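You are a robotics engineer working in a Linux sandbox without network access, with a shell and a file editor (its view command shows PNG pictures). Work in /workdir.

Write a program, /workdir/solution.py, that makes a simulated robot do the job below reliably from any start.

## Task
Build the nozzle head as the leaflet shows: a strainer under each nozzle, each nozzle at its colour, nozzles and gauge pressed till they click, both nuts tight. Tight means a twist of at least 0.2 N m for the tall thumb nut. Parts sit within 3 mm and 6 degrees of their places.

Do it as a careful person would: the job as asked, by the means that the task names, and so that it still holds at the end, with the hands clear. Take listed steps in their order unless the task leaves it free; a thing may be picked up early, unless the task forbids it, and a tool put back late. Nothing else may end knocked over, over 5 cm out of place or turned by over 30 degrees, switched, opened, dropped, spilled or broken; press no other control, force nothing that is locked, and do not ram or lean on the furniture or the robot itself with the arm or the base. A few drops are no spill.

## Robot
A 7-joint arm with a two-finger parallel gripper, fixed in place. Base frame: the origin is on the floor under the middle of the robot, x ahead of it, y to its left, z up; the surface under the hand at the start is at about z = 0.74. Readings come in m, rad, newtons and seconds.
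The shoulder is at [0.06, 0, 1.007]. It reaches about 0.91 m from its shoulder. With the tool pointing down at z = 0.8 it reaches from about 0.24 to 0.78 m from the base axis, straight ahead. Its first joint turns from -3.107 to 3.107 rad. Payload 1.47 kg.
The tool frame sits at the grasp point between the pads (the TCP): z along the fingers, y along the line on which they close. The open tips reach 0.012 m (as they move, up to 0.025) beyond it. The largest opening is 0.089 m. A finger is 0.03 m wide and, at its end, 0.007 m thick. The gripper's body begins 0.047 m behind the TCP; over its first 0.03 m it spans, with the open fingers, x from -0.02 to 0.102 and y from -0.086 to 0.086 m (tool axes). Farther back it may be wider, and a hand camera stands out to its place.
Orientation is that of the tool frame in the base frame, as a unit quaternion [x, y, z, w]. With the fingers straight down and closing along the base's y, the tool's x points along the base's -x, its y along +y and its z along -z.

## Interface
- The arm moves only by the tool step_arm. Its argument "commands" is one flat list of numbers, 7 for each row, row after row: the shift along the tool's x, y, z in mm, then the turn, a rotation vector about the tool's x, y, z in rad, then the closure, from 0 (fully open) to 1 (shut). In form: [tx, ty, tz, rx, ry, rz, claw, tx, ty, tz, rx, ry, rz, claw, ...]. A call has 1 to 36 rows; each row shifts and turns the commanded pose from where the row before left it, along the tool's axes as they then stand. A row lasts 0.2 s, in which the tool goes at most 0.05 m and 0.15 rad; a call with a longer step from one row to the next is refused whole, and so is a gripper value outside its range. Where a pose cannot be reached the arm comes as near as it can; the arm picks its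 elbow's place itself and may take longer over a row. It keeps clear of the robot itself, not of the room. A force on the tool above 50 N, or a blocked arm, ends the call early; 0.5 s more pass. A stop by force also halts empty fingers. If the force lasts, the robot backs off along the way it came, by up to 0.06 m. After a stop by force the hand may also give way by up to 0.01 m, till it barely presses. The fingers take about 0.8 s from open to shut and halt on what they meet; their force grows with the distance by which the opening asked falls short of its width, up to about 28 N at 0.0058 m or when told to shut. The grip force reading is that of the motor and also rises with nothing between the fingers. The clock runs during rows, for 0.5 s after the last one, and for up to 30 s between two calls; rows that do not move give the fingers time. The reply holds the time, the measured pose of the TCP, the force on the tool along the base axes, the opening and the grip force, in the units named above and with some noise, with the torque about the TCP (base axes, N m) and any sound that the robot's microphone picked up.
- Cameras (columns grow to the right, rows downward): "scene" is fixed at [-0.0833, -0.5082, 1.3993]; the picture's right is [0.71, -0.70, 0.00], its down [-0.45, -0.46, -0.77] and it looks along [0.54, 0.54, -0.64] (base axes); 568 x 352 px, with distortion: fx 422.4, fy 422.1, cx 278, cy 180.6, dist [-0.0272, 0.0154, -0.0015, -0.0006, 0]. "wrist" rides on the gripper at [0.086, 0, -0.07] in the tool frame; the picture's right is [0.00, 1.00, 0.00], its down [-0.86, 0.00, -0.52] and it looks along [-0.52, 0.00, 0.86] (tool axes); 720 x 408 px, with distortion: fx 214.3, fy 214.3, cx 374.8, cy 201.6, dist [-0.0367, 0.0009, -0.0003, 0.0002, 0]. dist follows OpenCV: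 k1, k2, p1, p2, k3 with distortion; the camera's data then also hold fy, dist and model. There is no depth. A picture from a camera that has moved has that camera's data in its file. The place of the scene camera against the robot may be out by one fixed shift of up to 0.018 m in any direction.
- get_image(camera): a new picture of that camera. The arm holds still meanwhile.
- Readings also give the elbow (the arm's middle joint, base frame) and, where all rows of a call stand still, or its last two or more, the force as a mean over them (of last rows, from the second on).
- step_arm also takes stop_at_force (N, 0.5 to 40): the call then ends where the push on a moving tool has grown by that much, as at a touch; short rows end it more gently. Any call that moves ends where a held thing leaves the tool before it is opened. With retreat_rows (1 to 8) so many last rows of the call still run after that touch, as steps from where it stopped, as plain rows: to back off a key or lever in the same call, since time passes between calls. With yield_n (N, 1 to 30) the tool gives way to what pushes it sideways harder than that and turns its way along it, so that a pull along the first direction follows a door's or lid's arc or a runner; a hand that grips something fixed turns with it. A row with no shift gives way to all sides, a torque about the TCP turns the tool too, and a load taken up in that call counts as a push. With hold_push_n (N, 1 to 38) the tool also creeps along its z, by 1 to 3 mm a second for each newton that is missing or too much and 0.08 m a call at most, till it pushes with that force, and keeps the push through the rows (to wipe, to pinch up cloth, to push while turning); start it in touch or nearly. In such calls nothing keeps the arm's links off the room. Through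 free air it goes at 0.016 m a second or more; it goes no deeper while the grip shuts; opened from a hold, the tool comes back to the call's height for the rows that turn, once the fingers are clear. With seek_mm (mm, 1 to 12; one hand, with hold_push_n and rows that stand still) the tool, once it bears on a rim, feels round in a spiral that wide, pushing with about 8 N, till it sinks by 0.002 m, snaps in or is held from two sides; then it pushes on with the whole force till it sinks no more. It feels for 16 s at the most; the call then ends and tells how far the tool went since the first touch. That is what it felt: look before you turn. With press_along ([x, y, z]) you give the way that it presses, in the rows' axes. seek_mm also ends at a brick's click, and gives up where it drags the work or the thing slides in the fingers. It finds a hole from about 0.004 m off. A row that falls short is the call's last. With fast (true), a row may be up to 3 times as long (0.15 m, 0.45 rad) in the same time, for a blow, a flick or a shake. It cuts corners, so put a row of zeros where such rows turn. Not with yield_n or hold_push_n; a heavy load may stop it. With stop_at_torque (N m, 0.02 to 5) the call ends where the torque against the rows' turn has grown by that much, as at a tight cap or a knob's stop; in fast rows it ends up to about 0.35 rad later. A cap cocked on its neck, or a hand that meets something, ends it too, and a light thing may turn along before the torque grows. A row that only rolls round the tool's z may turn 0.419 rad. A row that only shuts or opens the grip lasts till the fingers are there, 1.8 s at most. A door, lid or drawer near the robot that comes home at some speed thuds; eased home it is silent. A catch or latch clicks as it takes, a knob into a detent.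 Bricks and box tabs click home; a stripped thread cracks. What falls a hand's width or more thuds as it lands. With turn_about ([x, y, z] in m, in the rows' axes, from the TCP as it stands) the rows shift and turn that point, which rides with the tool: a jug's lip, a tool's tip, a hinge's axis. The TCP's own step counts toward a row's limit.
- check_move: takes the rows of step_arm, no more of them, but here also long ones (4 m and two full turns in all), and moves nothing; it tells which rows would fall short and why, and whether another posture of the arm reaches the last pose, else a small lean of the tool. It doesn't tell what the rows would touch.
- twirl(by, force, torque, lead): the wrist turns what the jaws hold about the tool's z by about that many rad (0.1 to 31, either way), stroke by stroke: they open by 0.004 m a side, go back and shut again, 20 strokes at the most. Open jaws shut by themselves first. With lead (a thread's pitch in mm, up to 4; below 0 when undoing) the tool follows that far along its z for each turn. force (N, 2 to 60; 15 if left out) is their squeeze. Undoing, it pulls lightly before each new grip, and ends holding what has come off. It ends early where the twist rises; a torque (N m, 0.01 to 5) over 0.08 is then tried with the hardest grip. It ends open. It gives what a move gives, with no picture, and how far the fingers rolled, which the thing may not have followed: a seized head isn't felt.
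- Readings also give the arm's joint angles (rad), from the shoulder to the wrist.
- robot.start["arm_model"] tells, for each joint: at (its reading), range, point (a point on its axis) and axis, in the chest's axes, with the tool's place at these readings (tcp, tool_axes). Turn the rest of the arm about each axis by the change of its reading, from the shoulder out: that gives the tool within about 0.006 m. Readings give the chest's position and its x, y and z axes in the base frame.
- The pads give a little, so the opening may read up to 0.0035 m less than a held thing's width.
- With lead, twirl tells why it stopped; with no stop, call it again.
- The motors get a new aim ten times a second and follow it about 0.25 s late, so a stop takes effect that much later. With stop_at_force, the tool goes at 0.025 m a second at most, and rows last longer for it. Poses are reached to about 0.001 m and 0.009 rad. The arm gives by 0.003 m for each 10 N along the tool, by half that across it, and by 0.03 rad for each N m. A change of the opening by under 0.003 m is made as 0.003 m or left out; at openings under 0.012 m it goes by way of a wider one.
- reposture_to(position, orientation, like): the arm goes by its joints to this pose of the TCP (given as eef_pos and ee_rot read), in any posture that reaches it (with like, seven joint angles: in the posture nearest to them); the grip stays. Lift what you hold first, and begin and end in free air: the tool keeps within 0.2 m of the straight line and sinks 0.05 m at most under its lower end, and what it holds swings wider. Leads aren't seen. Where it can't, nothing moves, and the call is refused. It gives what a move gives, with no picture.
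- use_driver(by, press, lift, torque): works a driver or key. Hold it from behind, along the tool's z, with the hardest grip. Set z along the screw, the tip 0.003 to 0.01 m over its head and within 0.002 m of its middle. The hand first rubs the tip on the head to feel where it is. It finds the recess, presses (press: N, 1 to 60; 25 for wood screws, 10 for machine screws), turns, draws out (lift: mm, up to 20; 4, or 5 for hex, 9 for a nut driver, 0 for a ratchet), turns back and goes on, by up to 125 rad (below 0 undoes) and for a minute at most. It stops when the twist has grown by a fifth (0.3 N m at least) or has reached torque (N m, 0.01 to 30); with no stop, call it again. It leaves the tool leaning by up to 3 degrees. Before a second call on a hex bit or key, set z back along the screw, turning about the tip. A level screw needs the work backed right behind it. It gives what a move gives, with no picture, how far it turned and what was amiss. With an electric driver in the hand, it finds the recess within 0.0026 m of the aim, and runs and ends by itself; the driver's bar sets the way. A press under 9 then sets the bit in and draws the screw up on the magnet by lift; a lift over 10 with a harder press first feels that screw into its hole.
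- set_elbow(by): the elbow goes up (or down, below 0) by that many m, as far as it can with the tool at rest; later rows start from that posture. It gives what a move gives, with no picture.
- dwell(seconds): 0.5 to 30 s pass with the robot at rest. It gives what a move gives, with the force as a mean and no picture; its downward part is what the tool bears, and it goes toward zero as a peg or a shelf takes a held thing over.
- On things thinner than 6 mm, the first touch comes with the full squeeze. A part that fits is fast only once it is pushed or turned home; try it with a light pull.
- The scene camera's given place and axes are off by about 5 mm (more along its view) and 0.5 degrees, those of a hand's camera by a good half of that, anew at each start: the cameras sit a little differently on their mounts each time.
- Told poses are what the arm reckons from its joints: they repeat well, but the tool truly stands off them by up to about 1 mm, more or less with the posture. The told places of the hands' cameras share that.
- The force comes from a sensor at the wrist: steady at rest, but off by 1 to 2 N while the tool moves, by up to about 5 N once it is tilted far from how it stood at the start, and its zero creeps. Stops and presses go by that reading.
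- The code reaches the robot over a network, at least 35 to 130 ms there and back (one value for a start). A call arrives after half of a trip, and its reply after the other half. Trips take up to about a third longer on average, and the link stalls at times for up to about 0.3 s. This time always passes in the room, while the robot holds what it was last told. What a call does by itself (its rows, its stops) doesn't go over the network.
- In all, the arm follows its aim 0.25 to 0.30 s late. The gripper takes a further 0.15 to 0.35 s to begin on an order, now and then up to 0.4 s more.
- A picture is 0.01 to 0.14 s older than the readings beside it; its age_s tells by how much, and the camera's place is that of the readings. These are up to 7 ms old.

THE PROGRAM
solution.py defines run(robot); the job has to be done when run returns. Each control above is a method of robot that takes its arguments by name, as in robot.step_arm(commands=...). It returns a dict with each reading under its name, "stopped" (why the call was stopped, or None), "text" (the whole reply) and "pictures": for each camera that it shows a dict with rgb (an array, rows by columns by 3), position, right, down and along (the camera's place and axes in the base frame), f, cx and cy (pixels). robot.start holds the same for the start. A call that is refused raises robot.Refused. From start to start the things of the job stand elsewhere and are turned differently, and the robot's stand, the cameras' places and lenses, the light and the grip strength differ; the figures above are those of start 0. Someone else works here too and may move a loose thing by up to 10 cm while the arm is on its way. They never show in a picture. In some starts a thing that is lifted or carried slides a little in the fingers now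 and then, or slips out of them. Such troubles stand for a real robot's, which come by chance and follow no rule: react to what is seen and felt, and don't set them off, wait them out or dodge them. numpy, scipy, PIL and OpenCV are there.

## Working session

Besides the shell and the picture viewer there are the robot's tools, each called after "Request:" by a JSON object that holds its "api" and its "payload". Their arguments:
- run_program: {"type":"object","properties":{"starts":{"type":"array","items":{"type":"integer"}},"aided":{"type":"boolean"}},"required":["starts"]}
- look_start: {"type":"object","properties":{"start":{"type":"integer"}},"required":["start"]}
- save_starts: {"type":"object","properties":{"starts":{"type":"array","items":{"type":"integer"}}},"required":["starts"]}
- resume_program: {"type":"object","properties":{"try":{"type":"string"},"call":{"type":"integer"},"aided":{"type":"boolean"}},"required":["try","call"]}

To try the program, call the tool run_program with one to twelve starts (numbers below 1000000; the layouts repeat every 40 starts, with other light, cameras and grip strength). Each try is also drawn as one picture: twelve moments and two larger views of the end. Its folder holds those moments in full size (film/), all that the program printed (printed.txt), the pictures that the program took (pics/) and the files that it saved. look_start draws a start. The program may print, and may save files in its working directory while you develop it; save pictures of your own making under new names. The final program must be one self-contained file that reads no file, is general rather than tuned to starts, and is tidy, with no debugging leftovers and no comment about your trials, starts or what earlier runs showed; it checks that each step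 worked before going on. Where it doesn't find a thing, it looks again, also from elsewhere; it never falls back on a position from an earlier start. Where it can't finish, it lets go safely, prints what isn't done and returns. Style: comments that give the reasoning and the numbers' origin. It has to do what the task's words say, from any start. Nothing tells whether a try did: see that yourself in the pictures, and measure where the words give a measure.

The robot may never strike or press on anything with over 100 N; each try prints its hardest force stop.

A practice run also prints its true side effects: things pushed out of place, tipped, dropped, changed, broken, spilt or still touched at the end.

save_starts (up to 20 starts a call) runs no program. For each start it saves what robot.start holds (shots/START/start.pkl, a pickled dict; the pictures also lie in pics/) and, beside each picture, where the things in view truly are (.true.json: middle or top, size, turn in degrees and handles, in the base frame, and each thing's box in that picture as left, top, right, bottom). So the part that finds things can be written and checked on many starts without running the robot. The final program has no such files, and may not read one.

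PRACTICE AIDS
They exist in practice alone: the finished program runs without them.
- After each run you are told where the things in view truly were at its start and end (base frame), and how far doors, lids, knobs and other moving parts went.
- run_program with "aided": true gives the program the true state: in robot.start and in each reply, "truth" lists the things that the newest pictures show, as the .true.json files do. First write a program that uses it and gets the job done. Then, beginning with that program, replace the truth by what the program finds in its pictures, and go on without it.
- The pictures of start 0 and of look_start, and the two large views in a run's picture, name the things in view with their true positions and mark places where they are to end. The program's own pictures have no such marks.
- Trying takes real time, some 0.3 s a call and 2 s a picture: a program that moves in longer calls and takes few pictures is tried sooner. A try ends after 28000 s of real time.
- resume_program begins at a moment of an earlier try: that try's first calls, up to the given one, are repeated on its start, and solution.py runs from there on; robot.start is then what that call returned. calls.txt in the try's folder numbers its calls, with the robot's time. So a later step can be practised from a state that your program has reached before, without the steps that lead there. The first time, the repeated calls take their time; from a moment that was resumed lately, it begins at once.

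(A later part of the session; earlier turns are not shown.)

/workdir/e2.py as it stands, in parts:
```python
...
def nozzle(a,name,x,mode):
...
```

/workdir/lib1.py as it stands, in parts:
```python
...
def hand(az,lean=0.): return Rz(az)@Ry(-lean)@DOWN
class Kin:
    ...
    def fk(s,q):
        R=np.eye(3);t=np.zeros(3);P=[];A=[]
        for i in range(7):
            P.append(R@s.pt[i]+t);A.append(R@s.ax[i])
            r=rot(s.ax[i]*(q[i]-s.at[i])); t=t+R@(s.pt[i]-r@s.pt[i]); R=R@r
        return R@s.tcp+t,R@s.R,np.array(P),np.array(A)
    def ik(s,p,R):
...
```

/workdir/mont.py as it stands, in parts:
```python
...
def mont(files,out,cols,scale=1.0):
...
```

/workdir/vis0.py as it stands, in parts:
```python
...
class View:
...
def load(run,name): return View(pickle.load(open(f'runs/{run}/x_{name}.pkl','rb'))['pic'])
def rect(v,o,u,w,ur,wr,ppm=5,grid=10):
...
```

```bash
cd /workdir && cat vis0.py fit0.py t1.py mont.py; ls runs 2>/dev/null | head -30; ls shots/0 shots/0/pics
```

```text
import numpy as np,cv2,pickle
from lib1 import rot,Rz,Ry,Rx,rotvec
class View:
    cal=np.zeros(6)
    def __init__(s,pic):
        s.rgb=pic['rgb']; s.p0=np.array(pic['position']); s.A0=np.array([pic['right'],pic['down'],pic['along']]).T
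        s.f=np.array([pic['f'],pic['fy']]); s.c=np.array([pic['cx'],pic['cy']]); s.d=np.array(pic['dist'])
    def pose(s,cal=None):
        cal=s.cal if cal is None else cal
        return s.p0+s.A0@cal[:3], s.A0@rot(cal[3:])
    def project(s,P,cal=None):
        p,A=s.pose(cal); q=(P-p)@A; z=np.maximum(q[...,2],1e-3); x=q[...,0]/z; y=q[...,1]/z
        r2=np.minimum(x*x+y*y,6); k1,k2,p1,p2,k3=s.d; g=1+r2*(k1+r2*(k2+r2*k3))
        return np.stack([x*g+2*p1*x*y+p2*(r2+2*x*x),y*g+p1*(r2+2*y*y)+2*p2*x*y],-1)*s.f+s.c
def load(run,name): return View(pickle.load(open(f'runs/{run}/x_{name}.pkl','rb'))['pic'])
def rect(v,o,u,w,ur,wr,ppm=5,grid=10):
    U,W=np.meshgrid(np.arange(ur[0],ur[1],1/ppm),np.arange(wr[1],wr[0],-1/ppm))
    P=o+U[...,None]*u/1000+W[...,None]*w/1000
    m=v.project(P).astype(np.float32)
    im=cv2.remap(v.rgb[...,::-1],m[...,0],m[...,1],cv2.INTER_CUBIC)
    for x in range(int(np.ceil(ur[0]/grid)*grid),ur[1],grid):
        X=int((x-ur[0])*ppm); cv2.line(im,(X,0),(X,8),(0,0,255)); 
        if x%(2*grid)==0: cv2.putText(im,str(x),(X-8,20),0,0.4,(0,0,255))
        for y in range(int(np.ceil(wr[0]/grid)*grid),wr[1],grid):
            Y=int((wr[1]-y)*ppm); cv2.circle(im,(X,Y),1,(0,0,255),-1)
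    for y in range(int(np.ceil(wr[0]/grid)*grid),wr[1],grid):
        Y=int((wr[1]-y)*ppm); cv2.putText(im,str(y),(0,Y+4),0,0.4,(0,0,255))
    return im
from vis0 import *
from scipy.ndimage import map_coordinates
def circle(x,z,r,n,y=0):
    a=np.arange(n)*2*np.pi/n; d=np.c_[np.cos(a),np.sin(a),0*a]
    return np.array([x,y,z])+r*d, np.cross([0,0,1],d)
def line(a,b,n):
    a=np.array(a,float);b=np.array(b,float); t=(np.arange(n)+.5)[:,None]/n
    return a+(b-a)*t, np.tile((b-a)/np.linalg.norm(b-a),(n,1))
def search(v,P,T,pol,reach,cal):
    u=v.project(P,cal); t=v.project(P+1e-4*T,cal)-u; t/=np.linalg.norm(t,axis=1)[:,None]
    n=np.c_[-t[:,1],t[:,0]]   # outward for ccw seen from above
    s=np.arange(-reach-1,reach+1.01,0.5)
    if not hasattr(v,'f32'): v.f32=v.rgb.astype(np.float32)
    prof=0
    for k in(-1,0,1):
        m=(u[:,None]+s[None,:,None]*n[:,None]+k*t[:,None]).astype(np.float32)
        prof=prof+cv2.remap(v.f32,m[...,0],m[...,1],cv2.INTER_CUBIC)/3
    g=prof[:,2:]-prof[:,:-2]; s=s[1:-1]
    r=np.where(pol[:,None]==0,np.linalg.norm(g,axis=2),pol[:,None]*g.sum(2)/1.73)
    i=np.argmax((r*np.exp(-.5*(s/reach)**2))[:,1:-1],1)+1; k=np.arange(len(i))
    for _ in range(2):
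        i=np.clip(i+(r[k,i+1]>r[k,i])-1*(r[k,i-1]>r[k,i]),1,len(s)-2)
    a,b,c=r[k,i-1],r[k,i],r[k,i+1]
    off=s[i]+0.25*(a-c)/np.minimum(a-2*b+c,-1e-6)
    ok=(b>=a)&(b>=c)&(b>8)&(u[:,0]>5)&(u[:,0]<715)&(u[:,1]>5)&(u[:,1]<232)
    return u+off[:,None]*n,n,ok*np.minimum(b/30,1)
def fit(views,model,x0,prior,reaches=(8,6,4,3,2,2,1.5,1.5)):
    x=np.array(x0,float)
    for reach in reaches:
        M=[]
        for j,v in enumerate(views):
            P,T,pol,vis=model(x,v,j); q,n,w=search(v,P,T,pol,reach,x[:6]); M.append((q,n,w*vis))
        def res(x): return np.concatenate([np.nan_to_num(((v.project(model(x,v,j)[0],x[:6])-q)*n).sum(1)) for j,(v,(q,n,w)) in enumerate(zip(views,M))])
        w0=np.concatenate([m[2] for m in M]); r0=res(x)
        J=np.array([(res(x+1e-5*e)-r0)/1e-5 for e in np.eye(len(x))]).T
        d=np.zeros(len(x))
        for it in range(10):
            r=r0+J@d; w=w0/(1+(r/(reach/4))**2)**2
            d=np.linalg.solve((J.T*w)@J+np.diag(1/prior**2),-(J.T*w)@r0-(x-x0)/prior**2)
        x=x+d
    print('rms',np.sqrt((w*r*r).sum()/w.sum()),'inl',w.sum()/w0.sum(),w.sum())
    return x,M
def draw(views,model,x,M,sc=2,box=None):
    out=[]
    for j,v in enumerate(views):
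        im=cv2.resize(v.rgb[...,::-1],None,fx=sc,fy=sc,interpolation=cv2.INTER_CUBIC)
        P,T,pol,vis=model(x,v,j); u=v.project(P,x[:6]); q,n,w=M[j]
        for a,b,ww,vv,nn in zip(u,q,w,vis,n):
            if vv: cv2.circle(im,tuple(int(k) for k in (a+.5)*sc),1,(0,255,0) if ww>0 and abs((a-b)@nn)<.5 else (0,0,255),-1)
        lo=np.maximum(u.min(0)-10,0)*sc; hi=(u.max(0)+10)*sc
        out.append(im[int(lo[1]):int(hi[1]),int(lo[0]):int(hi[0])])
    return out
from fit0 import *
from mont import mont
r='009_start0'
views=[load(r,n) for n in 'barA0 barA1 barA2 barB0 barB1 barB2 barC0 barC1'.split()]
D=dict(pitch=36,zc=46,ri=6,ro=8,stud=94,zs=73,rs=3.6,sock=146,zk=59,rk=4.6,Rk=10,x0=-108,x1=162,w=21,zt=42,bw=36,zb=8,bx0=-108,bx1=162)
K=list(D)
def model(x,v,j):
    d=dict(zip(K,x[9:9+len(K)])); R=Rz(x[8]); o=np.array([x[6],x[7],0.74])+x[9+len(K)+3*j:][:3]
    c=(v.pose(x[:6])[0]-o)@R
    F=[]
    for k in(-1.5,-.5,.5,1.5):
        F+=[(*circle(k*d['pitch'],d['zc'],d['ri'],24),1,1),(*circle(k*d['pitch'],d['zc'],d['ro'],24),-1,1)]
    for k in(-1,1): F+=[(*circle(k*d['stud'],d['zs'],d['rs'],16),0,1)]
    F+=[(*circle(d['sock'],d['zk'],d['rk'],24),1,1)]
    P,T=circle(d['sock'],d['zk'],d['Rk'],32); F+=[(P,T,0,((P-[d['sock'],0,d['zk']])@(c-[d['sock'],0,0]))<0)]
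    cs=[(d['x0'],-d['w'],d['zt']),(d['x1'],-d['w'],d['zt']),(d['x1'],d['w'],d['zt']),(d['x0'],d['w'],d['zt'])]
    for i in range(4): F+=[(*line(cs[i],cs[(i+1)%4],8 if i%2 else 40),0,1)]
    sg=np.sign(c[1])
    F+=[(*line((-sg*-0.1+0.027,sg*d['bw'],0),(-sg*0.1+0.027,sg*d['bw'],0),40),1,abs(c[1])>0.04)]
    P=np.concatenate([f[0] for f in F]);T=np.concatenate([f[1] for f in F])
    return P@R.T+o,T@R.T,np.concatenate([np.full(len(f[0]),f[2]) for f in F]),np.concatenate([np.ones(len(f[0]))*f[3] for f in F])
c=np.array([0.42,-0.01,0])+Rz(np.radians(-14))@[-0.016,0,0]
x0=np.r_[np.zeros(6),c[:2],np.radians(-14),np.array(list(D.values()))/1000,np.zeros(3*len(views))]
pr=np.r_[[.003]*3,[.005]*3,.01,.01,.05,[1e-6]*len(K),[1e-6]*3*len(views)]
x,M=fit(views,model,x0,pr,(10,8,6,4,3))
pr[9:9+len(K)]=0.002; pr[9+len(K):]=3e-5; pr[9+K.index('zs')]=1e-6
x,M=fit(views,model,x,pr,(3,2,2,1.5,1.5,1.5))
print('cal',np.round(x[:6]*1000,2),'pose',x[6:8],np.degrees(x[8]));print(dict(zip(K,np.round(x[9:]*1000,2).tolist())));print(np.round(x[9+len(K):].reshape(-1,3)*1000,2))
np.save('cal0.npy',x[:9])
mont(draw(views,model,x,M)[:6],'v/a.png',2,0.8)
import sys,cv2,numpy as np
def mont(files,out,cols,scale=1.0):
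    ims=[cv2.imread(f) if isinstance(f,str) else f for f in files]
    h=max(i.shape[0] for i in ims);w=max(i.shape[1] for i in ims)
    rows=(len(ims)+cols-1)//cols
    M=np.zeros((rows*h,cols*w,3),np.uint8)
    for k,i in enumerate(ims):
        M[k//cols*h:k//cols*h+i.shape[0],k%cols*w:k%cols*w+i.shape[1]]=i
    if scale!=1: M=cv2.resize(M,None,fx=scale,fy=scale,interpolation=cv2.INTER_CUBIC if scale>1 else cv2.INTER_AREA)
    cv2.imwrite(out,M)
if __name__=='__main__':
    mont(sys.argv[4:],sys.argv[1],int(sys.argv[2]),float(sys.argv[3]))
003_start3
004_start0
005_start0
006_start0
007_start0
008_start0
009_start0
010_start0
011_start0
012_start0
013_start0
shots/0:
pics
start.pkl

shots/0/pics:
000_scene.json
000_scene.png
000_scene.true.json
000_wrist.json
000_wrist.png
000_wrist.true.json
```

View /workdir/start0/pics/000_scene.png

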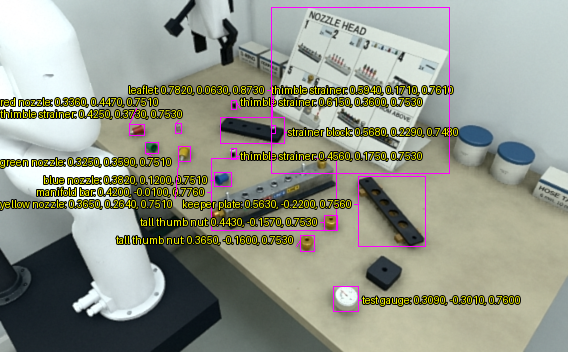

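View /workdir/start0/pics/000_wrist.png

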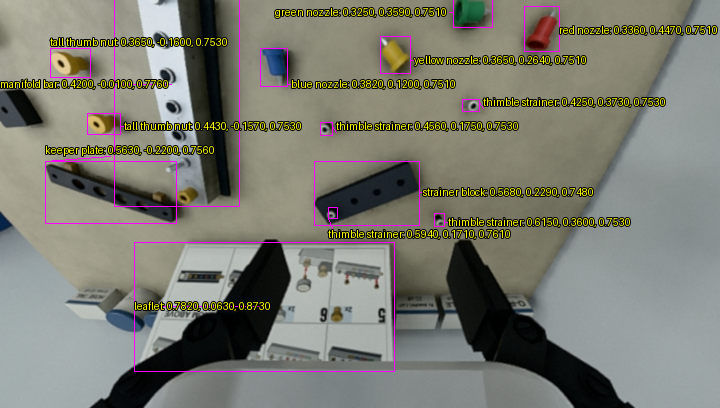

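```bash
cd /workdir && tail -12 runs/013_start0/calls.txt | cut -c1-400; tail -8 runs/013_start0/printed.txt | cut -c1-400; python3 -c "
import pickle
s=pickle.load(open('shots/0/start.pkl','rb')); print(s['arm_model']); print(s.keys())"
```

```text
95 137.4 s step_arm
96 138.2 s step_arm
97 140.1 s step_arm
98 141.1 s step_arm
99 141.1 s get_image
100 141.9 s step_arm
101 142.8 s step_arm
102 146.8 s reposture_to
103 147.9 s step_arm
104 149.7 s step_arm
105 151.1 s step_arm
106 152.6 s step_arm
    s.last=s.r.reposture_to(position=list(p),orientation=list(Rot.from_matrix(R).as_quat()),like=list(q))
           ~~~~~~~~~~~~~~~~^^^^^^^^^^^^^^^^^^^^^^^^^^^^^^^^^^^^^^^^^^^^^^^^^^^^^^^^^^^^^^^^^^^^^^^^^^^^^^
           ~~~~~~~~~~~~^^
Refused: it found no way there; nothing moved
{'at': [0.37699, 0.02059, 0.14905, 1.93592, -0.00489, 1.18508, -2.61346], 'range': [[-3.05433, 3.05433], [-2.02458, 2.05949], [-3.05433, 3.05433], [-0.05236, 3.15905], [-3.05433, 3.05433], [-1.65806, 3.10669], [-3.05433, 3.05433]], 'point': [[0.06, 0.0, 0.0], [0.06, 0.0, 0.0], [0.0656, 0.0022, 0.2929], [0.111, 0.0286, 0.2919], [0.4106, 0.2027, 0.2349], [0.4106, 0.2027, 0.2349], [0.4763, 0.2408, 0.1379]], 'axis': [[0.0, 0.0, 1.0], [-0.3681, 0.9298, 0.0], [0.0191, 0.0076, 0.9998], [-0.502, 0.8648, 0.0031], [0.8008, 0.4662, -0.376], [-0.5036, 0.8639, -0.0014], [0.0009, -0.0011, -1.0]], 'slides': [False, False, False, False, False, False, False], 'tcp': [0.4765, 0.2407, -0.0119], 'tool_axes': [[-1.0, 0.0004, -0.0009], [0.0004, 1.0, -0.0011], [0.0009, -0.0011, -1.0]]}
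dict_keys(['stopped', 'text', 't', 'eef_pos', 'ee_rot', 'force', 'moment', 'finger_gap', 'finger_force', 'joint angles', 'elbow', 'chest position', 'chest axes', 'pictures', 'arm_model'])
```

```bash
cd /workdir && cat > t3.py <<'E'
from lib1 import *
k=Kin(pickle.load(open('shots/0/start.pkl','rb')))
def path(a,b):
    qa=k.ik(*a); qb=k.ik(*b); print(np.round(qa,2),np.round(qb,2))
    for t in np.linspace(0,1,9):
        p,R,P,A=k.fk(qa+(qb-qa)*t); print(np.round(p,3),np.round(a[0]+(b[0]-a[0])*t-p,3))
th=np.arctan2(.21,.39)
path((np.array([.365,.264,.89]),hand(np.radians(226-11)+np.pi*0+0,np.radians(20))),(np.array([.45,.21,.86]),hand(th+np.pi/2,-np.radians(58))))
import pickle
T=pickle.load(open('truth0.pkl','rb'))
for t in T[0]: print(t['name'],t['centre'],t['yaw'],t['tilt'])
E
python3 t3.py; grep -n "n_rel\|truth" runs/013_start0/printed.txt | head
```

```text
[0.7  0.15 0.   2.06 0.03 1.28 0.07] [ 0.91  0.38  0.    2.07 -0.91  1.38  2.51]
[0.365 0.264 0.89 ] [0. 0. 0.]
[0.369 0.249 0.879] [0.006 0.009 0.008]
[0.376 0.235 0.87 ] [0.01  0.016 0.013]
[0.385 0.223 0.863] [0.012 0.021 0.015]
[0.396 0.213 0.859] [0.011 0.024 0.016]
[0.409 0.207 0.857] [0.01  0.023 0.014]
[0.422 0.204 0.857] [0.007 0.019 0.011]
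[0.436 0.205 0.858] [0.003 0.012 0.006]
[0.45 0.21 0.86] [ 0. -0. -0.]
manifold bar [0.42, -0.01, 0.776] -14.0 0
thimble strainer [0.425, 0.373, 0.753] -113.0 0
thimble strainer [0.615, 0.36, 0.753] 51.0 0
thimble strainer [0.456, 0.175, 0.753] 3.0 0
thimble strainer [0.594, 0.171, 0.761] -66.0 0
keeper plate [0.563, -0.22, 0.756] -114.0 0
green nozzle [0.325, 0.359, 0.751] 93.0 98
red nozzle [0.336, 0.447, 0.751] 160.0 98
blue nozzle [0.382, 0.12, 0.751] 0.0 98
yellow nozzle [0.365, 0.264, 0.751] -140.0 98
tall thumb nut [0.365, -0.16, 0.753] -152.0 0
tall thumb nut [0.443, -0.157, 0.753] -121.0 0
test gauge [0.309, -0.301, 0.76] -141.0 0
strainer block [0.568, 0.229, 0.748] -66.0 0
leaflet [0.782, 0.063, 0.873] -90.0 0
5:   truth blue nozzle [0.382, 0.12, 0.751] 0.0 98 bar frame [-51.6 116.4  11. ]
6:   truth blue nozzle [0.449, 0.213, 0.761] 123.0 0 bar frame [ -9.4 223.   21. ]
16:   truth blue nozzle [0.421, -0.01, 0.803] 123.0 0 bar frame [18.1 -0.1 63. ]
17:   truth yellow nozzle [0.365, 0.264, 0.751] -140.0 98 bar frame [-103.3  251.8   11. ]
```

```bash
cd /workdir && python3 - <<'E'
s=open('lib1.py').read()
s=s.replace("""        s.last=s.r.reposture_to(position=list(p),orientation=list(Rot.from_matrix(R).as_quat()),like=list(q))
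""","""        q0=np.array(s.last['joint angles']); n=int(np.ceil(np.abs(q-q0).max()/1.7))
        for i in range(1,n):
            qi=q0+(q-q0)*i/n; pi,Ri=s.kin.fk(qi)[:2]
            s.last=s.r.reposture_to(position=list(pi),orientation=list(Rot.from_matrix(Ri).as_quat()),like=list(qi))
        s.last=s.r.reposture_to(position=list(p),orientation=list(Rot.from_matrix(R).as_quat()),like=list(q))
""")
open('lib1.py','w').write(s)
E
cat lib1.py e2.py > solution.py
```

```text
(no output)
```

Request:
{"api": "run_program", "payload": {"starts": [0], "aided": true}}

```text
start 0: the program ran to its end; ended at 788 s after 302 calls; force stops 0; side effects: none; picture: runs/014_start0/film.png
truly, at the start (base frame, m): manifold bar middle [0.42, -0.01, 0.776], turned -14.0 degrees; thimble strainer middle [0.425, 0.373, 0.753], turned -113.0 degrees; thimble strainer middle [0.615, 0.36, 0.753], turned 51.0 degrees; thimble strainer middle [0.456, 0.175, 0.753], turned 3.0 degrees; thimble strainer middle [0.594, 0.171, 0.761], turned -66.0 degrees; keeper plate middle [0.563, -0.22, 0.756], turned -114.0 degrees; green nozzle middle [0.325, 0.359, 0.751], turned 93.0 degrees; red nozzle middle [0.336, 0.447, 0.751], turned 160.0 degrees; blue nozzle middle [0.382, 0.12, 0.751], turned 0.0 degrees; yellow nozzle middle [0.365, 0.264, 0.751], turned -140.0 degrees; tall thumb nut middle [0.365, -0.16, 0.753], turned -152.0 degrees; tall thumb nut middle [0.443, -0.157, 0.753], turned -121.0 degrees; test gauge middle [0.309, -0.301, 0.76], turned -141.0 degrees; strainer block middle [0.568, 0.229, 0.748], turned -66.0 degrees; leaflet middle [0.782, 0.063, 0.873], turned -90.0 degrees
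truly, at the end (base frame, m): manifold bar middle [0.42, -0.009, 0.776], turned -14.0 degrees; thimble strainer middle [0.352, 0.008, 0.787], turned -114.0 degrees; keeper plate middle [0.404, -0.005, 0.792], turned 166.0 degrees; green nozzle middle [0.368, 0.299, 0.751], turned -40.0 degrees; red nozzle middle [0.387, -0.001, 0.803], turned 118.0 degrees; blue nozzle middle [0.422, -0.01, 0.803], turned 123.0 degrees; yellow nozzle middle [0.456, -0.018, 0.803], turned 118.0 degrees; tall thumb nut middle [0.313, 0.018, 0.809], turned -147.0 degrees; tall thumb nut middle [0.495, -0.028, 0.809], turned -137.0 degrees; test gauge middle [0.315, -0.28, 0.76], turned 161.0 degrees; keeper plate rest middle [0.563, -0.22, 0.746], turned -114.0 degrees; leaflet middle [0.782, 0.063, 0.873], turned -90.0 degrees; strainer block middle [0.567, 0.229, 0.748], turned -66.0 degrees; gauge block middle [0.415, -0.31, 0.751], turned -90.0 degrees; test glue tub middle [0.88, -0.25, 0.776], turned -90.0 degrees
h tall thumb nut [0.313, 0.018, 0.809] -148.0 0 bar frame [-93.5   0.6  69. ]
go t=562.6 p=[312.6  18.  836.8] e=[  0.   0. -50.] F=[-0.4, -0.2, 0.3] Mz=0.01 gap=0.0396 ff=0.1  out of reach, approached as far as the arm can: row 1 (row 1: the arm would meet the robot's body; short by 0.025 m and 0.0 rad)
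go t=589.1 p=[494.6 -28.5 843.2] e=[0. 0. 0.] F=[-0.1, -0.3, 0.7] Mz=0.01 gap=0.0256 ff=28.4 STOP 
   truth tall thumb nut [0.495, -0.028, 0.817] -120.0 0 bar frame [94.3  0.6 77. ]
twirl t=653.2 p=[495.3 -28.4 840.1] e=[0. 0. 0.] F=[-0.2, 0.0, 0.0] Mz=0.01 gap=0.0388 ff=0.1  fingers rolled: 18.151 / strokes: 7
[0.058, 0.089, -0.122, 2.335, 0.016, 0.723, 2.618]
   truth tall thumb nut [0.495, -0.028, 0.813] -80.0 0 bar frame [94.3  0.6 73. ]
twirl t=715.3 p=[495.1 -28.6 837. ] e=[0. 0. 0.] F=[-0.5, 0.0, 0.4] Mz=0.01 gap=0.0388 ff=0.0  fingers rolled: 15.708 / strokes: 6
[0.093, 0.091, -0.161, 2.346, 0.03, 0.705, 2.616]
   truth tall thumb nut [0.495, -0.028, 0.81] 101.0 0 bar frame [94.3  0.6 70. ]
twirl t=753.1 p=[495.  -28.4 835.9] e=[0. 0. 0.] F=[-0.6, -0.4, 0.4] Mz=0.01 gap=0.0388 ff=0.2 STOP fingers rolled: 4.974 / strokes: 4 / stopped: the twist at the wrist rose to the torque asked for
[-0.009, 0.091, -0.059, 2.347, 0.019, 0.7, 0.604]
   truth tall thumb nut [0.495, -0.028, 0.809] -137.0 0 bar frame [94.3  0.6 69. ]
go t=778.2 p=[545.4 -41.4 825.6] e=[ 0.4 -0.1  0.6] F=[-0.4, -0.3, 0.5] Mz=0.01 gap=0.0 ff=20.5  
   truth test gauge [0.315, -0.28, 0.76] 161.0 90 bar frame [ -18.5 -287.8   20. ]
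go t=779.1 p=[545.6 -41.3 824.3] e=[ 0.6 -0.   1.3] F=[-0.4, -0.3, 2.2] Mz=0.0 gap=0.0 ff=19.9  
go t=779.9 p=[545.6 -41.3 824.3] e=[ 0.6 -0.   3.3] F=[-2.8, -0.1, 6.9] Mz=0.01 gap=0.0 ff=22.1  
go t=780.7 p=[545.6 -41.3 824.3] e=[ 0.6 -0.   5.3] F=[-5.0, 0.1, 10.9] Mz=0.0 gap=0.0 ff=21.4  
go t=781.5 p=[545.6 -41.3 824.3] e=[ 0.6 -0.   7.3] F=[-7.1, 0.2, 14.7] Mz=0.01 gap=0.0 ff=21.9  
go t=782.3 p=[545.6 -41.3 824.3] e=[ 0.6 -0.   9.3] F=[-9.2, 0.4, 18.9] Mz=0.02 gap=0.0 ff=21.7  
go t=783.1 p=[545.6 -41.3 824.3] e=[ 0.6 -0.  11.3] F=[-11.2, 0.6, 22.6] Mz=0.01 gap=0.0 ff=21.6  
go t=783.9 p=[545.6 -41.3 824.3] e=[ 0.6 -0.  13.3] F=[-13.2, 0.9, 26.7] Mz=0.0 gap=0.0 ff=21.7  
go t=784.7 p=[545.7 -41.3 824.3] e=[ 0.7 -0.  15.3] F=[-15.4, 0.9, 30.3] Mz=0.01 gap=0.0 ff=22.4  
grip 0.32 t=787.3 p=[545.1 -41.2 824.3] e=[ 0.1  0.1 15.3] F=[-0.7, -0.2, 0.4] Mz=0.01 gap=0.0596 ff=0.0  
   truth test gauge [0.315, -0.28, 0.76] 161.0 90 bar frame [ -18.5 -287.8   20. ]
```

```bash
cd /workdir && cut -c1-260 runs/014_start0/printed.txt | head -95
```

```text
strainer at 0.8274
strainer at 0.8156
strainer at 0.8275
strainer at 0.8148
   truth blue nozzle [0.382, 0.12, 0.751] 0.0 98 bar frame [-51.6 116.4  11. ]
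   truth blue nozzle [0.449, 0.214, 0.761] 123.0 0 bar frame [ -9.6 224.   21. ]
go t=136.4 p=[421.6 -10.  821.1] e=[0. 0. 0.] F=[0.5, 0.2, -0.1] Mz=0.0 gap=0.02 ff=28.0 STOP 
go t=137.2 p=[421.5 -10.1 819.9] e=[-0.1 -0.1  0.8] F=[-0.9, 0.2, 2.7] Mz=0.0 gap=0.02 ff=28.1  
go t=138.0 p=[421.4 -10.2 819.3] e=[-0.2 -0.2  2.2] F=[-1.8, 0.2, 5.3] Mz=0.0 gap=0.02 ff=27.8  
go t=138.8 p=[421.5 -10.2 818.5] e=[-0.1 -0.2  3.4] F=[-3.2, 0.2, 8.5] Mz=-0.01 gap=0.02 ff=27.8  
go t=139.7 p=[421.5 -10.  817.5] e=[-0.1  0.   4.4] F=[-4.0, 0.2, 10.0] Mz=0.0 gap=0.02 ff=28.0  
go t=140.5 p=[421.6 -10.2 816.7] e=[ 0.  -0.2  5.6] F=[-5.2, 0.5, 13.0] Mz=0.0 gap=0.02 ff=27.6  
go t=141.3 p=[422.  -10.  813.9] e=[0.4 0.  4.8] F=[-3.5, 0.2, 10.0] Mz=0.0 gap=0.02 ff=27.8  heard: snap
go t=142.1 p=[422.  -10.  813.8] e=[0.4 0.  6.7] F=[-5.2, -1.0, 14.5] Mz=0.01 gap=0.02 ff=27.6  
go t=142.9 p=[422.  -10.  813.7] e=[0.4 0.  8.6] F=[-7.2, -1.1, 19.1] Mz=0.0 gap=0.02 ff=27.5  
grip 0.55 t=145.1 p=[421.9 -10.  813.7] e=[0.3 0.  8.6] F=[-0.1, 0.2, 0.2] Mz=0.0 gap=0.04 ff=0.1  
   truth blue nozzle [0.422, -0.01, 0.803] 123.0 1 bar frame [19.1  0.2 63. ]
   truth yellow nozzle [0.365, 0.264, 0.751] -140.0 98 bar frame [-103.3  251.8   11. ]
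   truth yellow nozzle [0.45, 0.213, 0.761] 119.0 0 bar frame [ -8.4 223.2  21. ]
go t=198.0 p=[456.2 -18.9 820.8] e=[0. 0. 0.] F=[0.1, -0.1, 0.5] Mz=0.0 gap=0.02 ff=28.1 STOP 
push t=201.6 p=[456.9 -18.7 812.8] e=[0. 0. 0.] F=[-12.8, -0.5, 29.7] Mz=0.01 gap=0.02 ff=27.8  heard: snap
grip 0.55 t=203.3 p=[456.8 -18.7 812.7] e=[-0.1  0.  -0.1] F=[0.3, 0.2, 0.1] Mz=0.0 gap=0.04 ff=0.0  
   truth yellow nozzle [0.456, -0.019, 0.803] 118.0 0 bar frame [54.2 -0.2 63. ]
   truth green nozzle [0.325, 0.359, 0.751] 93.0 98 bar frame [-165.4  334.2   11. ]
go t=219.6 p=[445.8 220.1 789.6] e=[0. 0. 0.] F=[0.9, 0.1, 0.4] Mz=-0.07 gap=0.0 ff=22.0 STOP heard: thud
   truth green nozzle [0.383, 0.26, 0.751] 142.0 98 bar frame [-84.9 252.4  11. ]
go t=246.1 p=[351.4   7.9 824.2] e=[0. 0. 0.] F=[-0.2, 0.5, 0.7] Mz=0.0 gap=0.0 ff=22.2 STOP 
go t=246.9 p=[351.7   7.9 824.3] e=[0.3 0.  2.1] F=[-1.6, 0.2, 5.2] Mz=0.0 gap=0.0 ff=22.4  
go t=247.7 p=[352.4   7.7 824.3] e=[ 1.  -0.2  4.1] F=[-3.7, 0.0, 10.3] Mz=0.01 gap=0.0 ff=22.2  
go t=248.5 p=[352.3   7.7 824.3] e=[ 0.9 -0.2  6.1] F=[-4.3, -0.1, 14.2] Mz=0.01 gap=0.0 ff=21.8  
go t=249.3 p=[352.4   7.7 824.2] e=[ 1.  -0.2  8. ] F=[-6.1, 0.0, 19.1] Mz=0.01 gap=0.0 ff=22.0  
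go t=250.1 p=[352.5   7.7 824.2] e=[ 1.1 -0.2 10. ] F=[-8.8, -0.2, 24.4] Mz=0.0 gap=0.0 ff=21.9  
grip 0.55 t=252.0 p=[352.8   7.7 823.9] e=[ 1.4 -0.2  9.7] F=[-0.1, 0.3, 0.1] Mz=0.01 gap=0.04 ff=0.1  
   truth green nozzle [0.368, 0.299, 0.751] -40.0 99 bar frame [-109.   286.5   11. ]
   truth red nozzle [0.336, 0.447, 0.751] 160.0 98 bar frame [-176.3  422.2   11. ]
   truth red nozzle [0.448, 0.212, 0.761] 118.0 0 bar frame [-10.1 221.8  21. ]
go t=299.0 p=[386.4  -1.1 821.1] e=[0. 0. 0.] F=[-0.1, 0.1, 0.0] Mz=0.01 gap=0.02 ff=27.4 STOP 
push t=302.6 p=[386.9  -1.2 813.1] e=[0. 0. 0.] F=[-11.6, -1.7, 28.0] Mz=0.0 gap=0.02 ff=27.4  heard: snap
grip 0.55 t=305.2 p=[386.9  -1.2 813.2] e=[0.  0.  0.1] F=[-0.4, 0.2, 0.2] Mz=0.01 gap=0.04 ff=0.0  
   truth red nozzle [0.387, -0.001, 0.803] 118.0 0 bar frame [-17.1   0.3  63. ]
go t=316.3 p=[ 562.8 -220.   877.9] e=[-0.2  0.  -0.1] F=[-0.3, 0.2, -1.1] Mz=0.01 gap=0.036 ff=28.3  
   truth keeper plate [0.563, -0.22, 0.856] -114.0 0 bar frame [ 207.2 -168.9  116. ]
go t=317.2 p=[ 562.6 -220.5  899.3] e=[-0.4 -0.5 -0.7] F=[-0.2, 0.4, -1.3] Mz=0.01 gap=0.036 ff=28.4  
jump t=320.8 p=[403.2  -5.8 900.2] e=[-0.3 -0.3  0.2] F=[-0.1, 0.1, -1.0] Mz=0.02 gap=0.036 ff=27.7  
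go t=321.8 p=[403.1  -5.8 853.9] e=[-0.4 -0.3 -0.1] F=[0.0, 0.3, -1.2] Mz=0.01 gap=0.036 ff=27.4  
   truth keeper plate [0.403, -0.006, 0.832] 166.0 0 bar frame [-0.3 -0.6 92. ]
go t=327.0 p=[404.2  -5.3 814.4] e=[0. 0. 0.] F=[-1.6, 0.1, 5.0] Mz=0.06 gap=0.036 ff=28.1 STOP 
   truth keeper plate [0.404, -0.005, 0.793] 166.0 0 bar frame [ 0.4  0.6 53. ]
grip 0.44 t=328.3 p=[403.7  -4.9 814.4] e=[-0.5  0.4  0. ] F=[-0.3, 0.2, 0.3] Mz=0.01 gap=0.0504 ff=0.0  
   truth keeper plate [0.404, -0.005, 0.792] 166.0 0 bar frame [ 0.4  0.6 52. ]
go t=350.0 p=[312.6  17.4 843.1] e=[0. 0. 0.] F=[-0.2, 0.1, 0.7] Mz=0.01 gap=0.026 ff=28.1 STOP 
   truth tall thumb nut [0.313, 0.017, 0.817] -152.0 0 bar frame [-93.2  -0.4  77. ]
twirl t=410.4 p=[312.1  17.7 841.1] e=[0. 0. 0.] F=[-0.3, -0.1, 0.2] Mz=0.01 gap=0.0392 ff=0.0  fingers rolled: 15.551 / strokes: 6
[-0.379, -0.648, 0.522, 2.943, 0.435, 0.824, 2.965]
   truth tall thumb nut [0.313, 0.018, 0.814] 37.0 0 bar frame [-93.5   0.6  74. ]
twirl t=473.5 p=[313.1  17.8 838.2] e=[0. 0. 0.] F=[-0.2, -0.3, 0.1] Mz=0.01 gap=0.0388 ff=0.0  fingers rolled: 12.566 / strokes: 5
[-0.38, -0.639, 0.536, 2.948, 0.442, 0.801, 2.972]
   truth tall thumb nut [0.313, 0.018, 0.811] 35.0 0 bar frame [-93.5   0.6  71. ]
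twirl t=538.2 p=[312.6  18.  836.6] e=[0. 0. 0.] F=[-0.5, -0.3, 0.0] Mz=0.01 gap=0.0396 ff=0.0  fingers rolled: 9.425 / strokes: 6
[-0.773, -0.859, 0.969, 2.901, 0.82, 1.009, 3.068]
   truth tall thumb nut [0.313, 0.018, 0.809] -148.0 0 bar frame [-93.5   0.6  69. ]
twirl t=560.5 p=[312.6  18.  836.8] e=[0. 0. 0.] F=[-0.4, -0.3, 0.3] Mz=0.0 gap=0.0256 ff=28.1 STOP fingers rolled: 0.0 / strokes: 3 / stopped: the arm has no room for the strokes
[-0.771, -0.86, 0.967, 2.901, 0.82, 1.009, 3.07]
   truth tall thumb nut [0.313, 0.018, 0.809] -148.0 0 bar frame [-93.5   0.6  69. ]
go t=562.6 p=[312.6  18.  836.8] e=[  0.   0. -50.] F=[-0.4, -0.2, 0.3] Mz=0.01 gap=0.0396 ff=0.1  out of reach, approached as far as the arm can: row 1 (row 1: the arm would meet the robot's body; short by 0.025 m and 0.0 rad)
go t=589.1 p=[494.6 -28.5 843.2] e=[0. 0. 0.] F=[-0.1, -0.3, 0.7] Mz=0.01 gap=0.0256 ff=28.4 STOP 
   truth tall thumb nut [0.495, -0.028, 0.817] -120.0 0 bar frame [94.3  0.6 77. ]
twirl t=653.2 p=[495.3 -28.4 840.1] e=[0. 0. 0.] F=[-0.2, 0.0, 0.0] Mz=0.01 gap=0.0388 ff=0.1  fingers rolled: 18.151 / strokes: 7
[0.058, 0.089, -0.122, 2.335, 0.016, 0.723, 2.618]
   truth tall thumb nut [0.495, -0.028, 0.813] -80.0 0 bar frame [94.3  0.6 73. ]
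twirl t=715.3 p=[495.1 -28.6 837. ] e=[0. 0. 0.] F=[-0.5, 0.0, 0.4] Mz=0.01 gap=0.0388 ff=0.0  fingers rolled: 15.708 / strokes: 6
[0.093, 0.091, -0.161, 2.346, 0.03, 0.705, 2.616]
   truth tall thumb nut [0.495, -0.028, 0.81] 101.0 0 bar frame [94.3  0.6 70. ]
twirl t=753.1 p=[495.  -28.4 835.9] e=[0. 0. 0.] F=[-0.6, -0.4, 0.4] Mz=0.01 gap=0.0388 ff=0.2 STOP fingers rolled: 4.974 / strokes: 4 / stopped: the twist at the wrist rose to the torque asked for
[-0.009, 0.091, -0.059, 2.347, 0.019, 0.7, 0.604]
   truth tall thumb nut [0.495, -0.028, 0.809] -137.0 0 bar frame [94.3  0.6 69. ]
go t=778.2 p=[545.4 -41.4 825.6] e=[ 0.4 -0.1  0.6] F=[-0.4, -0.3, 0.5] Mz=0.01 gap=0.0 ff=20.5  
   truth test gauge [0.315, -0.28, 0.76] 161.0 90 bar frame [ -18.5 -287.8   20. ]
go t=779.1 p=[545.6 -41.3 824.3] e=[ 0.6 -0.   1.3] F=[-0.4, -0.3, 2.2] Mz=0.0 gap=0.0 ff=19.9  
go t=779.9 p=[545.6 -41.3 824.3] e=[ 0.6 -0.   3.3] F=[-2.8, -0.1, 6.9] Mz=0.01 gap=0.0 ff=22.1  
go t=780.7 p=[545.6 -41.3 824.3] e=[ 0.6 -0.   5.3] F=[-5.0, 0.1, 10.9] Mz=0.0 gap=0.0 ff=21.4  
go t=781.5 p=[545.6 -41.3 824.3] e=[ 0.6 -0.   7.3] F=[-7.1, 0.2, 14.7] Mz=0.01 gap=0.0 ff=21.9  
go t=782.3 p=[545.6 -41.3 824.3] e=[ 0.6 -0.   9.3] F=[-9.2, 0.4, 18.9] Mz=0.02 gap=0.0 ff=21.7  
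go t=783.1 p=[545.6 -41.3 824.3] e=[ 0.6 -0.  11.3] F=[-11.2, 0.6, 22.6] Mz=0.01 gap=0.0 ff=21.6  
go t=783.9 p=[545.6 -41.3 824.3] e=[ 0.6 -0.  13.3] F=[-13.2, 0.9, 26.7] Mz=0.0 gap=0.0 ff=21.7  
go t=784.7 p=[545.7 -41.3 824.3] e=[ 0.7 -0.  15.3] F=[-15.4, 0.9, 30.3] Mz=0.01 gap=0.0 ff=22.4  
grip 0.32 t=787.3 p=[545.1 -41.2 824.3] e=[ 0.1  0.1 15.3] F=[-0.7, -0.2, 0.4] Mz=0.01 gap=0.0596 ff=0.0  
   truth test gauge [0.315, -0.28, 0.76] 161.0 90 bar frame [ -18.5 -287.8   20. ]
```

View /workdir/runs/014_start0/film.png

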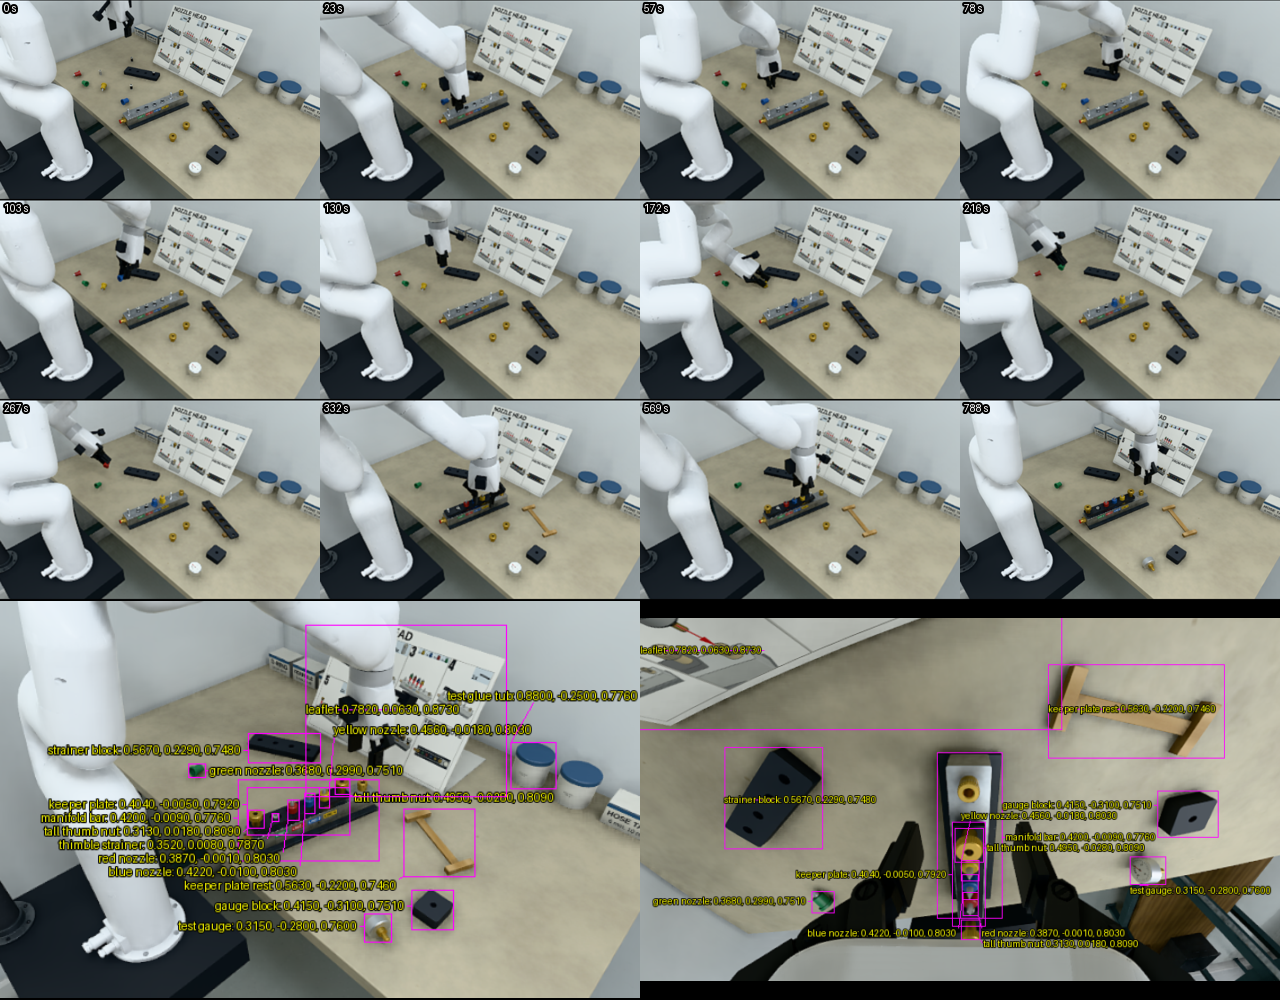

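```bash
cd /workdir
python3 - <<'E'
from mont import mont
mont([f'shots/{i}/pics/000_scene.png' for i in (1,6,19,20,24,26,28,36,39)],'v/a.png',3,0.9)
from vis0 import *
import pickle
View.cal=np.load('cal0.npy')[:6]
ims=[]
for n in ('f30','f50','f70'):
    d=pickle.load(open(f'runs/006_start0/x_{n}.pkl','rb')); v=View(d['pic']); R=d['R'];p=d['p']
    ims.append(rect(v,p+R[:,0]*0.015,R[:,1],R[:,2],(-90,90),(-50,30),ppm=3)); print(d['gap'])
mont(ims,'v/b.png',2)
T=pickle.load(open('truth0.pkl','rb'))
rs=[]
for s in T:
    b=[t for t in T[s] if 'manifold' in t['name']][0]; c=np.array(b['centre'][:2])-[.06,0]; a=np.radians(b['yaw']); u=np.array([np.cos(a),np.sin(a)])
    rs.append([np.linalg.norm(c+u*(x-17)/1000) for x in (-94,94,146)])
rs=np.array(rs); print(np.sort(rs[:,:2].min(1)).round(3)[:12],np.argsort(rs[:,:2].min(1))[:12]); print(np.sort(rs[:,:2].max(1)).round(3)[-6:],np.argsort(rs[:,:2].max(1))[-6:]); print(np.sort(rs[:,2]).round(3)[[0,1,2,3,-3,-2,-1]],np.argsort(rs[:,2])[[0,1,2,3,-3,-2,-1]])
E
```

```text
Traceback (most recent call last):
  File "<stdin>", line 9, in <module>
KeyError: 'gap'
```

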